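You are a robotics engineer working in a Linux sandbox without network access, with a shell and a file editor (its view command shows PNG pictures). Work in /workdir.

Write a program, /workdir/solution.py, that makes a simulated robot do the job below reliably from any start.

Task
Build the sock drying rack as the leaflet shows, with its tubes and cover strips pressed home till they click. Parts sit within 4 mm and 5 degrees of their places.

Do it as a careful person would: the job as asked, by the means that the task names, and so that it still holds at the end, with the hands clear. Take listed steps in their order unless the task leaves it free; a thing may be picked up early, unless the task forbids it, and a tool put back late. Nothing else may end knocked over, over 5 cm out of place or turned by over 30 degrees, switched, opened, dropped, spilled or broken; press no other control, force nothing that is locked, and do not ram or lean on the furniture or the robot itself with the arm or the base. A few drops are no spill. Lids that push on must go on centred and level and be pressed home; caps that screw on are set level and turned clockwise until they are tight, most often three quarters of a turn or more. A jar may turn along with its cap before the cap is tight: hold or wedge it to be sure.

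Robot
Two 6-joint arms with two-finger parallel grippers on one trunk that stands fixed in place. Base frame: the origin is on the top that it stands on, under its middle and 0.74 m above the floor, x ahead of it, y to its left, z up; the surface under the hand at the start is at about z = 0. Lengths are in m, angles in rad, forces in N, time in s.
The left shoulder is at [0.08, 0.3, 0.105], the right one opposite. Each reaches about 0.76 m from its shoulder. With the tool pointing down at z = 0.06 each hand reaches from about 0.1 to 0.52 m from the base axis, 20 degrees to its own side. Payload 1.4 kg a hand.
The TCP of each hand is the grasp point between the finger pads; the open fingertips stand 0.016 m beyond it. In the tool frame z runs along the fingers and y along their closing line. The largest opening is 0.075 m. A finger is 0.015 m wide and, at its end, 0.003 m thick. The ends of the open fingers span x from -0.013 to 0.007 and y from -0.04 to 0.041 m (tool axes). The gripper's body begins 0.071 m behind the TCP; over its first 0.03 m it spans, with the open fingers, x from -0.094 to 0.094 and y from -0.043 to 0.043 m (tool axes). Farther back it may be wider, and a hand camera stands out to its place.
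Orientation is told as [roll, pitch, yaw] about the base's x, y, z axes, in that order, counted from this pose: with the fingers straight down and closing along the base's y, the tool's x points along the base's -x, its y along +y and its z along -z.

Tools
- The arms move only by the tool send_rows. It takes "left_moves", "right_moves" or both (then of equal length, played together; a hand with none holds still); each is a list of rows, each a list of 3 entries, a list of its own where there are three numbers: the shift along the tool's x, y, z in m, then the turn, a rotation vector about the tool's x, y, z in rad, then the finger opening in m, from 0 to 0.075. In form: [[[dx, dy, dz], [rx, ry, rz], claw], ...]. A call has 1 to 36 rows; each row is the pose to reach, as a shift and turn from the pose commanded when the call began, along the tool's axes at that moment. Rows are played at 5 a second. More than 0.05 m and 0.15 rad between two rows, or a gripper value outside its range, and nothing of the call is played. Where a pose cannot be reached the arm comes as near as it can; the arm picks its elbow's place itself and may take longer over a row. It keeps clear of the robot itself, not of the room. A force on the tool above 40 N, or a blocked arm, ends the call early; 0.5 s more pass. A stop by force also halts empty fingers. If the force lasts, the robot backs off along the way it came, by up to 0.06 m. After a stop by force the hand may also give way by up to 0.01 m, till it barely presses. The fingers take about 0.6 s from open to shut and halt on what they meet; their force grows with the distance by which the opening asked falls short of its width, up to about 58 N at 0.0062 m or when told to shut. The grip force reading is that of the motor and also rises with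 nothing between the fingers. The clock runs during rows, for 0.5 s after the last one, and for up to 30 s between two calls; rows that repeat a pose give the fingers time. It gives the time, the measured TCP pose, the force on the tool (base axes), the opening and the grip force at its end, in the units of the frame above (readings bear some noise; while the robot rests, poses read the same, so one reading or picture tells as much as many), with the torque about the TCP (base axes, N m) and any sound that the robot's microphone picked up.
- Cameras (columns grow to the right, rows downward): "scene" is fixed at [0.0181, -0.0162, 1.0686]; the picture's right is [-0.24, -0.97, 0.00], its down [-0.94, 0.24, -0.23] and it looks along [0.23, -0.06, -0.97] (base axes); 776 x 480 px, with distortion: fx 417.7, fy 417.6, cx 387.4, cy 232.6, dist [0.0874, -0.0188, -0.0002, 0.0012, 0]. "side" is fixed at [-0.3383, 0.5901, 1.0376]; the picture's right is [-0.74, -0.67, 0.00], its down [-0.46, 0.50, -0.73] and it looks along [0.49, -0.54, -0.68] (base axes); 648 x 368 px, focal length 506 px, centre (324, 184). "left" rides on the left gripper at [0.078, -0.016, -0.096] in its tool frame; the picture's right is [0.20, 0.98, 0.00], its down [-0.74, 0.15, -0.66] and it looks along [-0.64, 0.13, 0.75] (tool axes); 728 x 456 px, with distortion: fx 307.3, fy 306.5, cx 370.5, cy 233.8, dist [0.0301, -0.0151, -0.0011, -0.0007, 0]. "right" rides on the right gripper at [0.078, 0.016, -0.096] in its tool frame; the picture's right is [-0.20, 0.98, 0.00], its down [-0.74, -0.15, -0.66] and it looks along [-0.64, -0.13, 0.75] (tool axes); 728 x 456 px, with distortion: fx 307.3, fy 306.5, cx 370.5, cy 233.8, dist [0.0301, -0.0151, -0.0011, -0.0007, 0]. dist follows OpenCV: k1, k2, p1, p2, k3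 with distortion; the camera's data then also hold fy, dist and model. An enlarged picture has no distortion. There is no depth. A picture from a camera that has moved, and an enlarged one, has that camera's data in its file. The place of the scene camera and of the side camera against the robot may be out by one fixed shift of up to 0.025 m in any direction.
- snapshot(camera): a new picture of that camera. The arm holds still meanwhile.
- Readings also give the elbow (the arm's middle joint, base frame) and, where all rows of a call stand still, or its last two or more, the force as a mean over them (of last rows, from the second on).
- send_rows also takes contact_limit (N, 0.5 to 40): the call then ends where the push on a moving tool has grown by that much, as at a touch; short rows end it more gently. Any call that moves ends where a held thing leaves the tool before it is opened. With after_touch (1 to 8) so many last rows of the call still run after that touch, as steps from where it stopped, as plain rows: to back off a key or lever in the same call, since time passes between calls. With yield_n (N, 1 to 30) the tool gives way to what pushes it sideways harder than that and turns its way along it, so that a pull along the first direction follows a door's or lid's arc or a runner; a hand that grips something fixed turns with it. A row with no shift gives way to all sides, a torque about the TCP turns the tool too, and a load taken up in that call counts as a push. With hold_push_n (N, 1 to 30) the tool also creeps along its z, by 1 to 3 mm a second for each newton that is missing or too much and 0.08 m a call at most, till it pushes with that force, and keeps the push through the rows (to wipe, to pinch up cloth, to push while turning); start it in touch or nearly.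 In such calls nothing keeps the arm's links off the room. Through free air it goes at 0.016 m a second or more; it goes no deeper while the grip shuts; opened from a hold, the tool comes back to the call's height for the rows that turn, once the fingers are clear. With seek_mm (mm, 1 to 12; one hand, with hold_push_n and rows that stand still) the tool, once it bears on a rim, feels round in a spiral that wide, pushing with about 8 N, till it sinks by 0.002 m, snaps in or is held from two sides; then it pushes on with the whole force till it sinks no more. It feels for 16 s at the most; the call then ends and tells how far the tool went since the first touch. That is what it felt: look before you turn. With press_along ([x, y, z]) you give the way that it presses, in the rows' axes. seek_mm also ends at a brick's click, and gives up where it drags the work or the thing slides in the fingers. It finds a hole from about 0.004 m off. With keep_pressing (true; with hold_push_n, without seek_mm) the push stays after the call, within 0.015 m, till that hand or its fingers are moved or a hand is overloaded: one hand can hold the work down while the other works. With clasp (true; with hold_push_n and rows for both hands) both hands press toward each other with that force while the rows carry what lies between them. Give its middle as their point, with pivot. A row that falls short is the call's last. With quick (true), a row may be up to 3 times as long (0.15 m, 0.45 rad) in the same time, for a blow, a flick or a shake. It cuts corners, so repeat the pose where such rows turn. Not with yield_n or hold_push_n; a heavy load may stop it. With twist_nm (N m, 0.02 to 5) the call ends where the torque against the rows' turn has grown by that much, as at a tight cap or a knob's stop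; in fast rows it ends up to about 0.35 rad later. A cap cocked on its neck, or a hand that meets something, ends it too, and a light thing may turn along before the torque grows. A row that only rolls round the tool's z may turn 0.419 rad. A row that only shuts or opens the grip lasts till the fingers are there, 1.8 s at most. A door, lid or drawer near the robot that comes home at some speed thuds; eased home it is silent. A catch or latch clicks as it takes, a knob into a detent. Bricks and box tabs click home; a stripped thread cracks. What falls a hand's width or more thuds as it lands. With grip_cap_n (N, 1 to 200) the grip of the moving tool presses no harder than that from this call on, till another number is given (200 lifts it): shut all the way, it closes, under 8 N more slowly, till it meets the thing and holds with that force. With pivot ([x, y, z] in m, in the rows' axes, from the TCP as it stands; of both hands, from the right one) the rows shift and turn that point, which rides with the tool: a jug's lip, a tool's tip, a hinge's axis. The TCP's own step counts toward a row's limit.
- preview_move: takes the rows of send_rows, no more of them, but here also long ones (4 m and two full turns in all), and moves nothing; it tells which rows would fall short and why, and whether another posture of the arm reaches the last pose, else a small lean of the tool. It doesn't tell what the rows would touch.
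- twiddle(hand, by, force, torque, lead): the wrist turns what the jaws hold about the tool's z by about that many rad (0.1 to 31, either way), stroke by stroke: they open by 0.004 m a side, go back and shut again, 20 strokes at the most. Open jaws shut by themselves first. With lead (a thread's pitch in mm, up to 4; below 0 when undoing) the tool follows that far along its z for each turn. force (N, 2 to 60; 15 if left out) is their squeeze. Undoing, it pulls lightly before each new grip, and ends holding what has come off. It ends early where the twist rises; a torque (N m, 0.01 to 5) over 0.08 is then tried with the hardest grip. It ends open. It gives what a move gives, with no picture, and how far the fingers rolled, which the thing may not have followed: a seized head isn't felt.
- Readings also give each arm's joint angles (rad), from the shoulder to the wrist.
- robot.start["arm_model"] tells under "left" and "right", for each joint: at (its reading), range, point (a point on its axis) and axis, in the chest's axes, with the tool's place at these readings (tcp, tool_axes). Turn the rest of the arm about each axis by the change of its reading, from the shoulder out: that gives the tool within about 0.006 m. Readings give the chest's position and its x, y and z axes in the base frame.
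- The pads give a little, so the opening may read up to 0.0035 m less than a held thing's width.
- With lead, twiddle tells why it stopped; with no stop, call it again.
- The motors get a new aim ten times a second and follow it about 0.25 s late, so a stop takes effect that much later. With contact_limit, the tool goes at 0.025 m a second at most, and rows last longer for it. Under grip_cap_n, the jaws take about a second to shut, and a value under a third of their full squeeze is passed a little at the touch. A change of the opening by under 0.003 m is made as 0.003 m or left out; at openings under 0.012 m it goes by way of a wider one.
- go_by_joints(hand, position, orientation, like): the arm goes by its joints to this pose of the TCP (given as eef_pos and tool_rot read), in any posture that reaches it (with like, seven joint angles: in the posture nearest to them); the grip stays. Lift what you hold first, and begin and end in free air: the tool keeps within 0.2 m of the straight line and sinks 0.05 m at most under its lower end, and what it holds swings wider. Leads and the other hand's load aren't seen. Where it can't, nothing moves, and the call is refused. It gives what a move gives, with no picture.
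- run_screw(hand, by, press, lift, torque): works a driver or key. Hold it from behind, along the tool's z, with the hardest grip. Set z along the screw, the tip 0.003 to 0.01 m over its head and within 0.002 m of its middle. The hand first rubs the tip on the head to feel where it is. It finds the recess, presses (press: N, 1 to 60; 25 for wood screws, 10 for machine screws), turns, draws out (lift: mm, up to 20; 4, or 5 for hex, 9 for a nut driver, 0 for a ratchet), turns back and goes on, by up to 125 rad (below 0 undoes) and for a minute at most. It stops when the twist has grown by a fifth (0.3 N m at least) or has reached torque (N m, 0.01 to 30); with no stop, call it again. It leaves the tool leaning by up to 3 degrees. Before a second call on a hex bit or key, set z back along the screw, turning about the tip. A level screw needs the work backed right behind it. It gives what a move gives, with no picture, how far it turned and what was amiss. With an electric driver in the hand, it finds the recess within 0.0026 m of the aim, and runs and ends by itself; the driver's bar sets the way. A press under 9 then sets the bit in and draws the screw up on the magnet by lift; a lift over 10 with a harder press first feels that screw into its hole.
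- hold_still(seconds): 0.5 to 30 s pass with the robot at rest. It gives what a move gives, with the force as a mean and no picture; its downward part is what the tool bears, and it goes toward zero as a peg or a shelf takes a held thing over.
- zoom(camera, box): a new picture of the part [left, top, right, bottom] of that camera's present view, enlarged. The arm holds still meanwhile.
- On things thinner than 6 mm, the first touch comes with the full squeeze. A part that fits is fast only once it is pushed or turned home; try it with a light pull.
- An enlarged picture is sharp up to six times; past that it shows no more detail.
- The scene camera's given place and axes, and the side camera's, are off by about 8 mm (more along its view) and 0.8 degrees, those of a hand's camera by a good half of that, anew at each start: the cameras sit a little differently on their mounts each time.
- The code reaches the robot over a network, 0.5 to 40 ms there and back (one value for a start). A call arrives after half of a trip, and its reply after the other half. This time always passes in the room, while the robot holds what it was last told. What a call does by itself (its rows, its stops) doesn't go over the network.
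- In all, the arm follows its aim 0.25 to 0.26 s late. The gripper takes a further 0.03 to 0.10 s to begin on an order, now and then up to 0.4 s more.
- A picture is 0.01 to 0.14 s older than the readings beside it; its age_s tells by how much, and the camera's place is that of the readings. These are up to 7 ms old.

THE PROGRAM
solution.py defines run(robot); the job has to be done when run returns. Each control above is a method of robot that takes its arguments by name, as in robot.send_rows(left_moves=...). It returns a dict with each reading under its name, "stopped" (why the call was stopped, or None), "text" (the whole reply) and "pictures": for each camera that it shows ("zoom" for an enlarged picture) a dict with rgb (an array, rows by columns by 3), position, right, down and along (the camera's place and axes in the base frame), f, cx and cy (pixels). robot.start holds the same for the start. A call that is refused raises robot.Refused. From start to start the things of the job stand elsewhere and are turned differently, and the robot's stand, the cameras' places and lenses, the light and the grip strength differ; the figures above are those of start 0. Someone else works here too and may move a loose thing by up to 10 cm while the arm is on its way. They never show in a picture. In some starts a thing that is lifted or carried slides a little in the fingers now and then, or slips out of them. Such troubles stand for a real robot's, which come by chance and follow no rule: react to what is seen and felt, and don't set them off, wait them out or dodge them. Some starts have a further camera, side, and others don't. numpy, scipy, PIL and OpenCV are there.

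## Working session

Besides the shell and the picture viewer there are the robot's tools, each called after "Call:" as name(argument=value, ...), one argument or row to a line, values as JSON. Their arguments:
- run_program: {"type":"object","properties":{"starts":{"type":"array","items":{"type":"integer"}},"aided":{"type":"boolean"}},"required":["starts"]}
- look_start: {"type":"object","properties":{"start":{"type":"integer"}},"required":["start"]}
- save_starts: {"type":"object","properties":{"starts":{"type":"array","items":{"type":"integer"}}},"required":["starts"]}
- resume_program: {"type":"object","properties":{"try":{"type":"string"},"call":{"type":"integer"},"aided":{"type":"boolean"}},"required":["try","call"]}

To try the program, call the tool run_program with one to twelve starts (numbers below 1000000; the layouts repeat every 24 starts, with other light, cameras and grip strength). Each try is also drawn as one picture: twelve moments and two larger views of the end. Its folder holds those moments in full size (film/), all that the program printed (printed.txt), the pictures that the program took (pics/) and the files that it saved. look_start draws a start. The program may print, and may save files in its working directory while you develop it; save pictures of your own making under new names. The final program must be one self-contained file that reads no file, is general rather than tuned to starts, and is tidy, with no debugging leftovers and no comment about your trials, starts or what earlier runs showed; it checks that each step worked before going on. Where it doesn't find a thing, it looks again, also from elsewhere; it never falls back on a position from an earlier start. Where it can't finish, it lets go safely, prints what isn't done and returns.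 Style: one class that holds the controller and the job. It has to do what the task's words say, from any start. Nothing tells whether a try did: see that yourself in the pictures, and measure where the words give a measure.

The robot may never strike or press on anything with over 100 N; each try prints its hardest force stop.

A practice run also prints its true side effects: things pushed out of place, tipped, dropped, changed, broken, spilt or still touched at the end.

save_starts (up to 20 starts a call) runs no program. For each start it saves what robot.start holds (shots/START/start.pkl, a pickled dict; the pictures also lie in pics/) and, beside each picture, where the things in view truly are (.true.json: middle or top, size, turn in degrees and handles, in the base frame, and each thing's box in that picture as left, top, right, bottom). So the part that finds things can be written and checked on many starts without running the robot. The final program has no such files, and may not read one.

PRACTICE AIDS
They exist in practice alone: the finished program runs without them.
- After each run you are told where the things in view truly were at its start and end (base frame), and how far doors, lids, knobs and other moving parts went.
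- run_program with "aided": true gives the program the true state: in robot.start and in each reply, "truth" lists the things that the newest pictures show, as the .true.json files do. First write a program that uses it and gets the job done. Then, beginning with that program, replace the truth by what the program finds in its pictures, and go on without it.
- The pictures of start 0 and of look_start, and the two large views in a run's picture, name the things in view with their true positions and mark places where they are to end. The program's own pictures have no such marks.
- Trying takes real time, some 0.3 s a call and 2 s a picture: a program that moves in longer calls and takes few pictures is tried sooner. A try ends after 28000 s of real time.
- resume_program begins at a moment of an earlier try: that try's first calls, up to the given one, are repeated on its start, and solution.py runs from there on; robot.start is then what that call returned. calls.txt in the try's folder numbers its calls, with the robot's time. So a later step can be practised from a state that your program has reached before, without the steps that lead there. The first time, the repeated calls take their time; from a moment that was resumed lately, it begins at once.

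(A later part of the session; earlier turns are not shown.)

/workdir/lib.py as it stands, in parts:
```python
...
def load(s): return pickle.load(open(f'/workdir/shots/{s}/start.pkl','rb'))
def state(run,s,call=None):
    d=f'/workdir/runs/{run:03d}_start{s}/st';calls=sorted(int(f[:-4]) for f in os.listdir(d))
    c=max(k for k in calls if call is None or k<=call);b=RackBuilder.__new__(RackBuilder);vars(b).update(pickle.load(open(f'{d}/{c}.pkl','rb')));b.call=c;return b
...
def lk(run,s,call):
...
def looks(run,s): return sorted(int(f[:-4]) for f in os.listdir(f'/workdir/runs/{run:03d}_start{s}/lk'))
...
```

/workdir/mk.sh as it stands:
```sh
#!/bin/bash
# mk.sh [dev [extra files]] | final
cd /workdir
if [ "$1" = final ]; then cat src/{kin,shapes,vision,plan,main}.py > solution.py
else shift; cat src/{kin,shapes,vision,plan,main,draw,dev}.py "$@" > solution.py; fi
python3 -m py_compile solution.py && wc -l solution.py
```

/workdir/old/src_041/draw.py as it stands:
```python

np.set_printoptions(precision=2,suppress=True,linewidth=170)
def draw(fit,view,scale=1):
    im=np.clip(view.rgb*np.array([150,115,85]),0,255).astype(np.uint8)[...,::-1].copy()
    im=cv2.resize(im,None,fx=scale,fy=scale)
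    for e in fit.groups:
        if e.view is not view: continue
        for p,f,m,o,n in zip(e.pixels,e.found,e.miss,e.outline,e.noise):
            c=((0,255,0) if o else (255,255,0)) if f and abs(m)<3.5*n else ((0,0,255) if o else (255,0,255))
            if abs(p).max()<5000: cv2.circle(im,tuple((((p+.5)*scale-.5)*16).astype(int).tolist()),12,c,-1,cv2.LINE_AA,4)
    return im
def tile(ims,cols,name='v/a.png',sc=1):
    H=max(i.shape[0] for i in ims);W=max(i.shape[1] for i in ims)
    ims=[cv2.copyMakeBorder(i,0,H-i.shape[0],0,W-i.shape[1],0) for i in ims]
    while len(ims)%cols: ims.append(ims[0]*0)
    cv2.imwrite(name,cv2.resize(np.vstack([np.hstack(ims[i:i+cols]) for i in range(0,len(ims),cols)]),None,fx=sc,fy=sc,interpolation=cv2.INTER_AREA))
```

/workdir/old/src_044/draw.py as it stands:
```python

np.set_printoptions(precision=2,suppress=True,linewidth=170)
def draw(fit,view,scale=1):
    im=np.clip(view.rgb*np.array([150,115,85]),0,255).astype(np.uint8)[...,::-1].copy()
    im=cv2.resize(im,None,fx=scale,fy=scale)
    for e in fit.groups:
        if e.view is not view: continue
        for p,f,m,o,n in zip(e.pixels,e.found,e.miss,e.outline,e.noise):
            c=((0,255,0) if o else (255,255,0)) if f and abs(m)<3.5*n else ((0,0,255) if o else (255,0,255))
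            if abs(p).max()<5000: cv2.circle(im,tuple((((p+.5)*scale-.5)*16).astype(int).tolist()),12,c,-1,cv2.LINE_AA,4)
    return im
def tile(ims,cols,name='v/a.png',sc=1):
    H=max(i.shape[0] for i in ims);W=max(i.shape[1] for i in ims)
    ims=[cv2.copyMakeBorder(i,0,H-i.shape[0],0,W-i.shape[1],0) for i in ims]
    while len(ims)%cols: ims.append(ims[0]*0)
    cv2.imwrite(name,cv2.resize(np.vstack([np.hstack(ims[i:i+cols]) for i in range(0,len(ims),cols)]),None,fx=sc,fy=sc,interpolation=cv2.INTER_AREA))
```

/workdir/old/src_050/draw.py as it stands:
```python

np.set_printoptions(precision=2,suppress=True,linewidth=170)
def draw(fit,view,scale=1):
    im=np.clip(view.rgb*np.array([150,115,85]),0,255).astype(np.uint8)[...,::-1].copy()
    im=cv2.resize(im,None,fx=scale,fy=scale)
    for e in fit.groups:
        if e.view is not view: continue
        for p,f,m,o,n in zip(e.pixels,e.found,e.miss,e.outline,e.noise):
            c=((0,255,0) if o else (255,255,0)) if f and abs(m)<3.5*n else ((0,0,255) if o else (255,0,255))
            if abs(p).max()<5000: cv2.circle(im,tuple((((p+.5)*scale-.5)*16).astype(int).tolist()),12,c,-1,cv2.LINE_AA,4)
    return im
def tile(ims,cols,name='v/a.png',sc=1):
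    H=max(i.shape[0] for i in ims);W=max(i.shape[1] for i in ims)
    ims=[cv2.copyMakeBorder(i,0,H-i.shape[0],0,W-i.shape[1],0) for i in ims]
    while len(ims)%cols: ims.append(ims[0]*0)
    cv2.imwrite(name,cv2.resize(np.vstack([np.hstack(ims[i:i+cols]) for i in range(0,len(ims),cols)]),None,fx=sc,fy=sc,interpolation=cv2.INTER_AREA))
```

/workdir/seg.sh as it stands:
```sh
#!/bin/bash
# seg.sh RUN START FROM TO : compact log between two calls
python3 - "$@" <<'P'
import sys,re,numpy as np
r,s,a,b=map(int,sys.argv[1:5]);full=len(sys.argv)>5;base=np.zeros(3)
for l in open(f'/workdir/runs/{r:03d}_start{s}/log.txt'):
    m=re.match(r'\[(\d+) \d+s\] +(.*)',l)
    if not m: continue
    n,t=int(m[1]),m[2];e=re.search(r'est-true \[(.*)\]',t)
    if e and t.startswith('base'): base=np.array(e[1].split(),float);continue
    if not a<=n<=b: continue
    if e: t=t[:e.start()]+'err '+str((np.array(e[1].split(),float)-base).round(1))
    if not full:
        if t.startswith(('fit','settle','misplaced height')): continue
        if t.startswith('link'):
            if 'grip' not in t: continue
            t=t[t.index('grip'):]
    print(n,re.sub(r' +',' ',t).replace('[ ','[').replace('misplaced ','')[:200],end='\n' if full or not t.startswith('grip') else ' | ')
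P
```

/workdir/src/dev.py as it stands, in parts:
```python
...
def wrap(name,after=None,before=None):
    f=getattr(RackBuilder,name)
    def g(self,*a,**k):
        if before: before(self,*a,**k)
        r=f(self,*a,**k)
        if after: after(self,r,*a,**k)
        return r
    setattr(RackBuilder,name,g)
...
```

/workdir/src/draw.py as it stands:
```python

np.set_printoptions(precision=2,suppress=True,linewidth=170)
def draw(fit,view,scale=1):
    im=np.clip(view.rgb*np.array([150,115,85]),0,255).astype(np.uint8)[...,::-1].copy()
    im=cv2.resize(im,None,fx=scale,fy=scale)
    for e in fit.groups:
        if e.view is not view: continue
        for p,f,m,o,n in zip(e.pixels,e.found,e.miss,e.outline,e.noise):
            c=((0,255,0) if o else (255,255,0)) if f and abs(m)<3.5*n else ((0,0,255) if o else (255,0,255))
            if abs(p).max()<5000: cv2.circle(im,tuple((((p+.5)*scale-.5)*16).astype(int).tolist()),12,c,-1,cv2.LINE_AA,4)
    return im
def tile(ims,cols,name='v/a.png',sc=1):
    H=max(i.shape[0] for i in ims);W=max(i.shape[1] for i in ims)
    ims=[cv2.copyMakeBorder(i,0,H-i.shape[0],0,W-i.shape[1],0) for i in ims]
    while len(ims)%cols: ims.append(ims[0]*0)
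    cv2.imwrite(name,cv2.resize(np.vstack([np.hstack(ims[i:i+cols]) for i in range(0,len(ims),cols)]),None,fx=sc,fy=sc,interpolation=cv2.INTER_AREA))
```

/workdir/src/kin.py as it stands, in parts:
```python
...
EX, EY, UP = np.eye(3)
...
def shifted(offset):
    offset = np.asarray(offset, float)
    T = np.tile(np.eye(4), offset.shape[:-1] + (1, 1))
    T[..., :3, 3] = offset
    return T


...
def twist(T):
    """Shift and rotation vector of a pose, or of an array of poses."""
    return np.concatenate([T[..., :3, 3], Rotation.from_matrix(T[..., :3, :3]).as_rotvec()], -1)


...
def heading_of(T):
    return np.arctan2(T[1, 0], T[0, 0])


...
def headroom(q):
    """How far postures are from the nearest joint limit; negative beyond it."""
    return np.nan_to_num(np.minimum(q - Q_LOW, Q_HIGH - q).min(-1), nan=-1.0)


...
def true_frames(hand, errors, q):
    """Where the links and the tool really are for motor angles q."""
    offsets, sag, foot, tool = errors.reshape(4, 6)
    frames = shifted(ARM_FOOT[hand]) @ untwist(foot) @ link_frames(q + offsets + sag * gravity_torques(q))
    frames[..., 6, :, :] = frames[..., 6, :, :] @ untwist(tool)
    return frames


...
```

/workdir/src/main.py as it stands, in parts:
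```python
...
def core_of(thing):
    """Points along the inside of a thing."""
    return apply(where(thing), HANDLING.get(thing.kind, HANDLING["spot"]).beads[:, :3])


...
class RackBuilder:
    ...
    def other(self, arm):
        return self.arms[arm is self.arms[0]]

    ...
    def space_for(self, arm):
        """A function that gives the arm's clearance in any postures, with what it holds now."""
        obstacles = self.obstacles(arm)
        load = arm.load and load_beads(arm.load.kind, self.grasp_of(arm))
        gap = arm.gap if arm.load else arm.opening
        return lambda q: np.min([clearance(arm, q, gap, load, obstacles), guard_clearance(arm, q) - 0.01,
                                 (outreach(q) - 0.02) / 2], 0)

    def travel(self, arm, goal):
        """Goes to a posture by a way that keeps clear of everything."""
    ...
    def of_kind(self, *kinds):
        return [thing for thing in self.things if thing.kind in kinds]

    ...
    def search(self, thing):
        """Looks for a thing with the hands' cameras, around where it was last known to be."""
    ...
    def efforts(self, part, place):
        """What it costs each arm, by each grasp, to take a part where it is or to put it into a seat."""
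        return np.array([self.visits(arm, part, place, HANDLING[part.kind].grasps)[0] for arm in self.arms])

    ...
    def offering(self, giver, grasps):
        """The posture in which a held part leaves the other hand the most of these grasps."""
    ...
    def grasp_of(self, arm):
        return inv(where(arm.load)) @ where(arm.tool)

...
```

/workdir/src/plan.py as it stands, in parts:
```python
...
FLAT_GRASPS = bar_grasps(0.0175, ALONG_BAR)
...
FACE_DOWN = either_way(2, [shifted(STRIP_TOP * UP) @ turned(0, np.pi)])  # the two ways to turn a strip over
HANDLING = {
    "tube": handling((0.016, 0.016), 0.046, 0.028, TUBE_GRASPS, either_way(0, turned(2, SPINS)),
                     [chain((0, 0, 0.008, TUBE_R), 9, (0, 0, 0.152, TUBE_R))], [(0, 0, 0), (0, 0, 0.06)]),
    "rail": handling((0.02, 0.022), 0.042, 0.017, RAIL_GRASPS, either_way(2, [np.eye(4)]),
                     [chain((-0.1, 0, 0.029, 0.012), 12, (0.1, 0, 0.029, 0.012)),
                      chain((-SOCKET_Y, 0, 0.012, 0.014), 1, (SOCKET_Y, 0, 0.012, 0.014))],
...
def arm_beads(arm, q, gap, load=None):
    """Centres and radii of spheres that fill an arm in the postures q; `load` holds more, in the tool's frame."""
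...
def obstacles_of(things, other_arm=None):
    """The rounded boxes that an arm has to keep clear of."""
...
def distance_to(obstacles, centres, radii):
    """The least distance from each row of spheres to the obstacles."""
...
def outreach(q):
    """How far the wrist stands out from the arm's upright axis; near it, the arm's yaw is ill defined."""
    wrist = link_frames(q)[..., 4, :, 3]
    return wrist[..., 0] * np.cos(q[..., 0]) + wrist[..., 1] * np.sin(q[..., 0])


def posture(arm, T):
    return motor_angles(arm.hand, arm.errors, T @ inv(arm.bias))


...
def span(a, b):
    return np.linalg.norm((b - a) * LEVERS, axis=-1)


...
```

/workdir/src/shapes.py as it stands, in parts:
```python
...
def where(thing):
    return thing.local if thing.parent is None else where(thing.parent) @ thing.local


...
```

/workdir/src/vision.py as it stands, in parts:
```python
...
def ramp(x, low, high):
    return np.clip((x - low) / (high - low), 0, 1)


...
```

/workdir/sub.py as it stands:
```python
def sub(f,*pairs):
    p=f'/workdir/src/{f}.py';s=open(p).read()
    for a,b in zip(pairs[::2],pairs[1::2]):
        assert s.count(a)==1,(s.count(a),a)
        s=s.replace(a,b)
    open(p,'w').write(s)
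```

```bash
cd /workdir && ./seg.sh 55 18 140 232 | grep -E 'PLACE|PICK|turn|strip true' | cut -c1-160; ./seg.sh 55 1 113 131 full| cut -c1-200 | tail -12; cat > t57.py <<'E'
from lib import *
b=state(55,18);print(b.call)
for p in b.of_kind('strip'):
    print(where(p)[:3,3].round(3),np.degrees(heading_of(where(p))).round(),where(p)[2,2].round(2),b.efforts(p,p).min(1))
p=b.of_kind('strip')[1];a=b.arms[0]
for t in b.things:
    if t is not p: 
        d=distance_to(obstacles_of([t]),core_of(p)[None],0)[0]
        if d<.1: print(t.kind,d.round(3),where(t)[:3,3].round(2))
T=where(p)@HANDLING['strip'].alike[:,None]@FLAT_GRASPS[0];print(headroom(posture(a,T)).max(1))
E
python3 t57.py
```

```text
142 ==== PLACE strip [372.8 234.1 0. ] [372.8 234.1 0. ]
142 turn [0. 0. 180.] q [-32. 70. 131. 118. 1. 46.] guard [145.8]
149 grip [-0.3 0.6 0.1 -1.8 15.5 1.7] | 149 strip true [379. 248. 53.] tilt 177 err [4.7 -0.9 -2.3]
153 grip [-0.9 0.3 1.2 -13.2 34.8 7.6] | 153 strip true [372. 251. 25.] tilt 180 err [5.1 -1.5 -2.1]
159 grip [-1.7 0.2 2. -20.7 38.2 7.9] | 159 strip true [375. 247. 7.] tilt 179 err [5.6 -0.9 -1.2]
165 strip true [374. 248. 5.] tilt 180 err [5.1 -1.2 -1.8]
171 ==== PICK left strip [437.4 6.7 3. ] grasp [20. 0. 17.5] 0.0
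171 turn [0. 0. 0.] q [-48. 78. 117. 122. 2. -175.] guard [207.5]
176 strip true [438. 22. 5.] tilt 180 err [3.8 -1.2 -2. ]
188 grip [-1. 0.3 -1.1 -5.5 6.9 -3.2] | 188 strip true [279. 47. 434.] tilt 87 err [4. 1.2 -1.1]
193 strip true [278. 47. 434.] tilt 87 err [5.4 2.4 -3.5]
203 ==== PLACE strip [245.7 -572.6 0. ] [245.7 -572.6 0. ]
203 turn [0. 0. 180.] q [-107. 37. 178. 73. 15. 63.] guard [206.9]
210 grip [-1.3 -0.1 3.4 -10.1 -0.1 0.1] | 210 strip true [260. -569. 60.] tilt 3 err [-2.1 -1.1 0.2]
214 grip [-0.8 0.1 3.7 -15.3 0.4 0.4] | 214 strip true [252. -557. 20.] tilt 0 err [-2.7 -2. -0.4]
220 grip [-0.4 -0. 3.6 -12. -1.9 0.3] | 220 strip true [252. -557. 8.] tilt 1 err [-3. -2.3 -0.5]
226 strip true [251. -557. 5.] tilt 0 err [-2.7 -1.7 0. ]
231 ==== PICK left strip [374.8 232.7 3.2] grasp [-80. 0. 17.5] -30.0
231 !! TROUBLE RuntimeError: the place is out of reach IN ['assemble', 'pick', 'best_turn']
124 glide [0.4 0.3 1.1 3.8 1.1 -1.1] F [0.8, -0.4, -3.3] gap 0.0191
126 fit 42 scene: base 0.97/228 holder 0.96/94 rail 0.93/329 rod 0.99/619 strip 1.00/292 tube 0.95/455
126 base [-0. 0.1 0. -0. -0. 0. ]
127 fit 43 scene: base 0.98/219
127 base [-0. -0.1 0. -0. 0. 0.1]
127 !! TURN right
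130 fit 44 right: base 0.96/58 rod 0.94/648 strip 0.92/115 | scene: base 0.99/56 holder 0.86/52 rail 1.00/43 strip 0.90/191 tube 0.98/279
130 link [0.7 -1.6 0.8 0.7 -4. -1.3] grip [0.9 -0.2 0.1 6. 3.5 2.1]
130 strip true [387. 11. 482.] tilt 83 err [1. 0.4 1.2]
130 !! TROUBLE ValueError: attempt to get argmin of an empty sequence IN ['assemble', 'turn_over', 'argmin', '_wrapfunc']
131 !! PUTBACK
131 turn [0. 0. 180.] q [135. 6. 218. 84. -4. -65.] guard [29.2]
231
[ 0.24 -0.57  0.  ] 82.0 1.0 [ inf 0.69]
[ 0.38  0.23 -0.  ] 137.0 1.0 [inf inf]
rest 0.091 [0.23 0.07 0.  ]
rod 0.064 [0.31 0.05 0.02]
rod 0.081 [0.28 0.06 0.02]
rod 0.099 [0.24 0.07 0.02]
[0.05 1.04]
```

```bash
cd /workdir && cat >> t57.py <<'E'
print(where(p).round(4),a.bias.round(3),a.load,[x.q.round(2) for x in b.arms])
T=T.reshape(-1,4,4);q=posture(a,T);ok=headroom(q)>.1;q=q[ok]
for t in [b.body,b.room]+b.things:
    if t is not p:
        d=distance_to(obstacles_of([t]),*arm_beads(a,q,.042)).max()
        if d<.03: print(t.kind,d.round(4))
print(b.room.local, b.body.local)
E
python3 t57.py | tail -22; ./seg.sh 55 18 165 171 full | cut -c1-220;  ./seg.sh 55 18 226 231 full | cut -c1-220
```

```text
[ 0.24 -0.57  0.  ] 82.0 1.0 [ inf 0.69]
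[ 0.38  0.23 -0.  ] 137.0 1.0 [inf inf]
rest 0.091 [0.23 0.07 0.  ]
rod 0.064 [0.31 0.05 0.02]
rod 0.081 [0.28 0.06 0.02]
rod 0.099 [0.24 0.07 0.02]
[0.05 1.04]
[[-0.73 -0.69  0.01  0.37]
 [ 0.69 -0.73 -0.01  0.23]
 [ 0.01  0.    1.   -0.  ]
 [ 0.    0.    0.    1.  ]] [[ 1.    0.01  0.01 -0.  ]
 [-0.01  1.   -0.   -0.  ]
 [-0.01  0.    1.   -0.01]
 [ 0.    0.    0.    1.  ]] None [array([ 2.3 ,  0.17,  0.95,  1.38, -0.01, -0.  ]), array([-2.3 ,  0.17,  0.96,  1.37,  0.01,  0.01])]
room -0.002
[[1. 0. 0. 0.]
 [0. 1. 0. 0.]
 [0. 0. 1. 0.]
 [0. 0. 0. 1.]] [[ 1.    0.    0.   -0.  ]
 [ 0.    1.    0.   -0.01]
 [ 0.    0.    1.   -0.  ]
 [ 0.    0.    0.    1.  ]]
165 fit 48 left: holder 0.00/1 rail 1.00/79 rod 0.69/13 strip 1.00/237 | scene: rod 0.30/21 strip 0.97/174 | right: rod 0.78/102 strip 1.00/159
165 link [0.6 -1.1 1.3 3.4 -1.1 -0.9] link [-0.7 0.1 0.7 -1.8 1.4 -1.5] strip [-2.4 -0.4 -1.8 0.7 -8.2 2.2]
165 strip true [374. 248. 5.] tilt 180 err [5.1 -1.2 -1.8]
165 ==== LAID strip [-2.4 -0.4 3.2]
170 fit 49 scene: base 0.99/236 holder 0.88/94 rail 0.98/336 rod 1.00/610 strip 1.00/418 tube 0.94/456
170 base [0.1 0. 0. -0. 0. -0. ]
171 fit 50 scene: base 0.97/221
171 base [-0.1 0.1 0. 0. 0. 0. ]
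171 ==== PICK left strip [437.4 6.7 3. ] grasp [20. 0. 17.5] 0.0
171 turn [0. 0. 0.] q [-48. 78. 117. 122. 2. -175.] guard [207.5]
226 fit 59 right: rail 1.00/77 strip 0.74/121 | scene: holder 1.00/5 rail 1.00/31 strip 1.00/1 | left: rail 0.98/67 strip 0.99/165
226 link [1. -1.1 1. 1.4 2.8 -0.2] link [0.5 -1. -0.8 -2.1 1. 0.9] strip [-0.4 1.6 0. 3.3 1.2 -3.3]
226 strip true [251. -557. 5.] tilt 0 err [-2.7 -1.7 0. ]
226 ==== LAID strip [-0.4 1.6 5. ]
230 fit 60 scene: base 0.97/236 holder 0.88/94 rail 0.99/336 rod 1.00/610 strip 1.00/410 tube 0.95/456
230 base [0.1 0. 0. -0. 0. -0. ]
231 fit 61 scene: base 0.98/221
231 base [-0. -0. 0. 0. -0. -0.1]
231 ==== PICK left strip [374.8 232.7 3.2] grasp [-80. 0. 17.5] -30.0
231 !! TROUBLE RuntimeError: the place is out of reach IN ['assemble', 'pick', 'best_turn']
```

```bash
cd /workdir && cat > t58.py <<'E'
from lib import *
import glob
np.set_printoptions(precision=1,suppress=True,linewidth=170)
B=[]
for f in glob.glob('runs/029_*/st/*.pkl')+glob.glob('runs/053_*/st/*.pkl')+glob.glob('runs/055_*/st/*.pkl'):
    d=pickle.load(open(f,'rb'))
    for a in d['arms']: B.append((np.linalg.norm(a.bias[:3,3])*1000,f,a.hand,twist(a.bias)*1000))
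B.sort(key=lambda x:-x[0]);print(len(B),np.percentile([x[0] for x in B],[50,90,99]));[print(x[1:]) for x in B[:6]]
b=lk(55,1,128) if 128 in looks(55,1) else None
print(looks(55,1))
b=state(55,1,127);giver=[a for a in b.arms if a.load][0];taker=b.other(giver);part=giver.load;print(b.grasp_of(giver).round(2))
def pose(a,q):
    a.q=q;a.bias=np.eye(4);F=true_frames(a.hand,a.errors,q)
    for i,l in a.links.items(): l.local=F[i]
for k in range(8):
    grasps,awkward=FLAT_GRASPS;behind=FACE_DOWN[:,None]@grasps
    turns,choices=np.nonzero(np.abs(behind[...,0,3]-b.grasp_of(giver)[0,3])>.075)
    q=b.offering(giver,behind[turns,choices]);pose(giver,q)
    taker.opening,T=.055,where(part)@behind[turns,choices]
    ready,there=posture(taker,T@shifted(-.05*UP)),posture(taker,T)
    room,space=np.minimum(headroom(ready),headroom(there)),b.space_for(taker)
    able=np.flatnonzero(room>.1)
    print(len(able),((space(ready[able])>.02)&(space(there[able])>-.015)).sum(),space(ready[able]).max()*1000,space(there[able]).max()*1000,(outreach(ready[able]).max()*1000).round(),where(part)[:3,3]*1000)
E
python3 t58.py
```

```text
548 [0.8 1.8 5.3]
('runs/055_start18/st/231.pkl', 'left', array([-2. , -1.7, -7.5,  1.5, 15. , -8. ]))
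('runs/029_start425/st/176.pkl', 'left', array([ 1.5,  2.7, -6. ,  5.2,  1.3,  2.4]))
('runs/055_start7052/st/113.pkl', 'right', array([ 4.1, -1.5, -4.4,  7.7, -1.1,  6.4]))
('runs/055_start7052/st/126.pkl', 'right', array([ 4.1, -1.5, -4.4,  7.7, -1.1,  6.4]))
('runs/029_start428/st/651.pkl', 'left', array([ 3.1, -3.8, -2.7,  1.5,  2.6, -3.5]))
('runs/055_start10/st/110.pkl', 'left', array([ 4.4, -2.8,  0.3,  2.1,  7.9,  2.5]))
[19, 22, 26, 28, 31, 37, 41, 46, 48, 51, 59, 70, 75, 90, 94, 100, 106, 119, 128, 147, 158, 165, 181, 185, 191, 197, 211, 221, 227, 244, 248, 254, 260]
[[-1. -0.  0. -0.]
 [-0.  1.  0. -0.]
 [-0.  0. -1.  0.]
 [ 0.  0.  0.  1.]]
22 0 32.50716254115105 -16.445714980363846 297.0 [391.3  23.6 485.6]
20 6 29.163405299186707 -9.633333422243595 353.0 [268.6 -15.1 452.1]
22 6 30.209362506866455 -9.623908437788486 403.0 [312.4 -38.7 383.5]
26 0 32.51246362924576 -15.674108639359474 204.0 [257.1   6.6 485. ]
25 6 30.205480754375458 -9.623577818274498 352.0 [262.2 -27.6 465. ]
31 4 31.79655596613884 -12.219942174851894 199.0 [241.2  22.9 470.1]
29 2 32.31174871325493 -14.034093357622623 289.0 [263.2 -59.5 485. ]
25 0 32.545965164899826 -15.617795288562775 250.0 [317.8  15.8 551.3]
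```

```bash
cd /workdir && PYTHONPATH=. python3 - <<'E'
from sub import sub
sub('main','''        room, space = np.minimum(headroom(ready), headroom(there)), self.space_for(taker)
        able = np.flatnonzero(room > 0.1)
        able = able[(space(ready[able]) > 0.02) & (space(there[able]) > -0.015)]  # the giver is padded by more
        best = able[np.argmin((awkward[choices] + 5 * ramp(room, 0.35, 0.1))[able])]
''','''        room = np.minimum(headroom(ready), headroom(there))
        able = (room > 0.1) & (self.space_for(taker)(np.nan_to_num(ready)) > 0.02)
        if not able.any():
            raise RuntimeError("the other hand cannot reach the strip")
        best = np.where(able, awkward[choices] + 5 * ramp(room, 0.35, 0.1), np.inf).argmin()
''',
'''        if span(arm.command, goal) > 0.01:
            self.travel(arm, goal)
''','''        if span(arm.command, goal) > 0.01:
            arm.bias = np.eye(4)  # it holds only near the posture in which it was seen
            self.travel(arm, goal)
''')
E
grep -n 'def ramp' -A4 src/*.py; sed -n '/def turn_over/,/return taker/p' src/main.py
cat > exp/flip2.py <<'E'

# dev only: one strip is turned upside down on purpose before it is first seated
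_S=int(re.search(r'start(\d+)',os.getcwd())[1]);DEV.seen=[]
def _mark(s,a,p,g):
    if p.kind=='strip' and p.serial not in DEV.seen:
        DEV.seen.append(p.serial)
        if len(DEV.seen)==1+_S%2: p.astray,p.balks=True,2;say('!! SPOIL')
wrap('pick',before=_mark)
E
./mk.sh dev exp/flip2.py; rm -rf old/src_056; cp -r src old/src_056
```

```text
src/vision.py:5:def ramp(x, low, high):
src/vision.py-6-    return np.clip((x - low) / (high - low), 0, 1)
src/vision.py-7-
src/vision.py-8-
src/vision.py-9-def table_colour(picture):
    def turn_over(self, giver):
        """Passes the held strip to the other hand, which takes it by its other face; returns that arm."""
        taker, part, (grasps, awkward) = self.other(giver), giver.load, FLAT_GRASPS
        behind = FACE_DOWN[:, None] @ grasps
        turns, choices = np.nonzero(np.abs(behind[..., 0, 3] - self.grasp_of(giver)[0, 3]) > 0.075)
        self.travel(giver, self.offering(giver, behind[turns, choices]))
        self.look(giver, (), [part], giver.grip)
        taker.opening, T = 0.055, where(part) @ behind[turns, choices]
        ready, there = posture(taker, T @ shifted(-0.05 * UP)), posture(taker, T)
        room = np.minimum(headroom(ready), headroom(there))
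        able = (room > 0.1) & (self.space_for(taker)(np.nan_to_num(ready)) > 0.02)
        if not able.any():
            raise RuntimeError("the other hand cannot reach the strip")
        best = np.where(able, awkward[choices] + 5 * ramp(room, 0.35, 0.1), np.inf).argmin()
        self.travel(taker, ready[best])
        self.settle(taker, ready[best])
        part.play = spread(3, 1.5)
        if self.gone(self.look(taker, [part], [part]), [part]):
            raise RuntimeError("the strip does not show between the hands")
        if self.seize(taker, part, FACE_DOWN[turns[best]], grasps[choices[best]]):
            giver.load, part.balks, taker.lifted = None, 0, ready[best]
        opener = self.other(taker) if taker.load else taker
        self.play(opener, [opener.q] * 3, 0.055)
        self.glide(taker, T[best] @ shifted(-0.05 * UP))
        if giver.load:
            raise RuntimeError("the other hand missed the strip")
        self.park(giver)
        return taker
2178 solution.py
```

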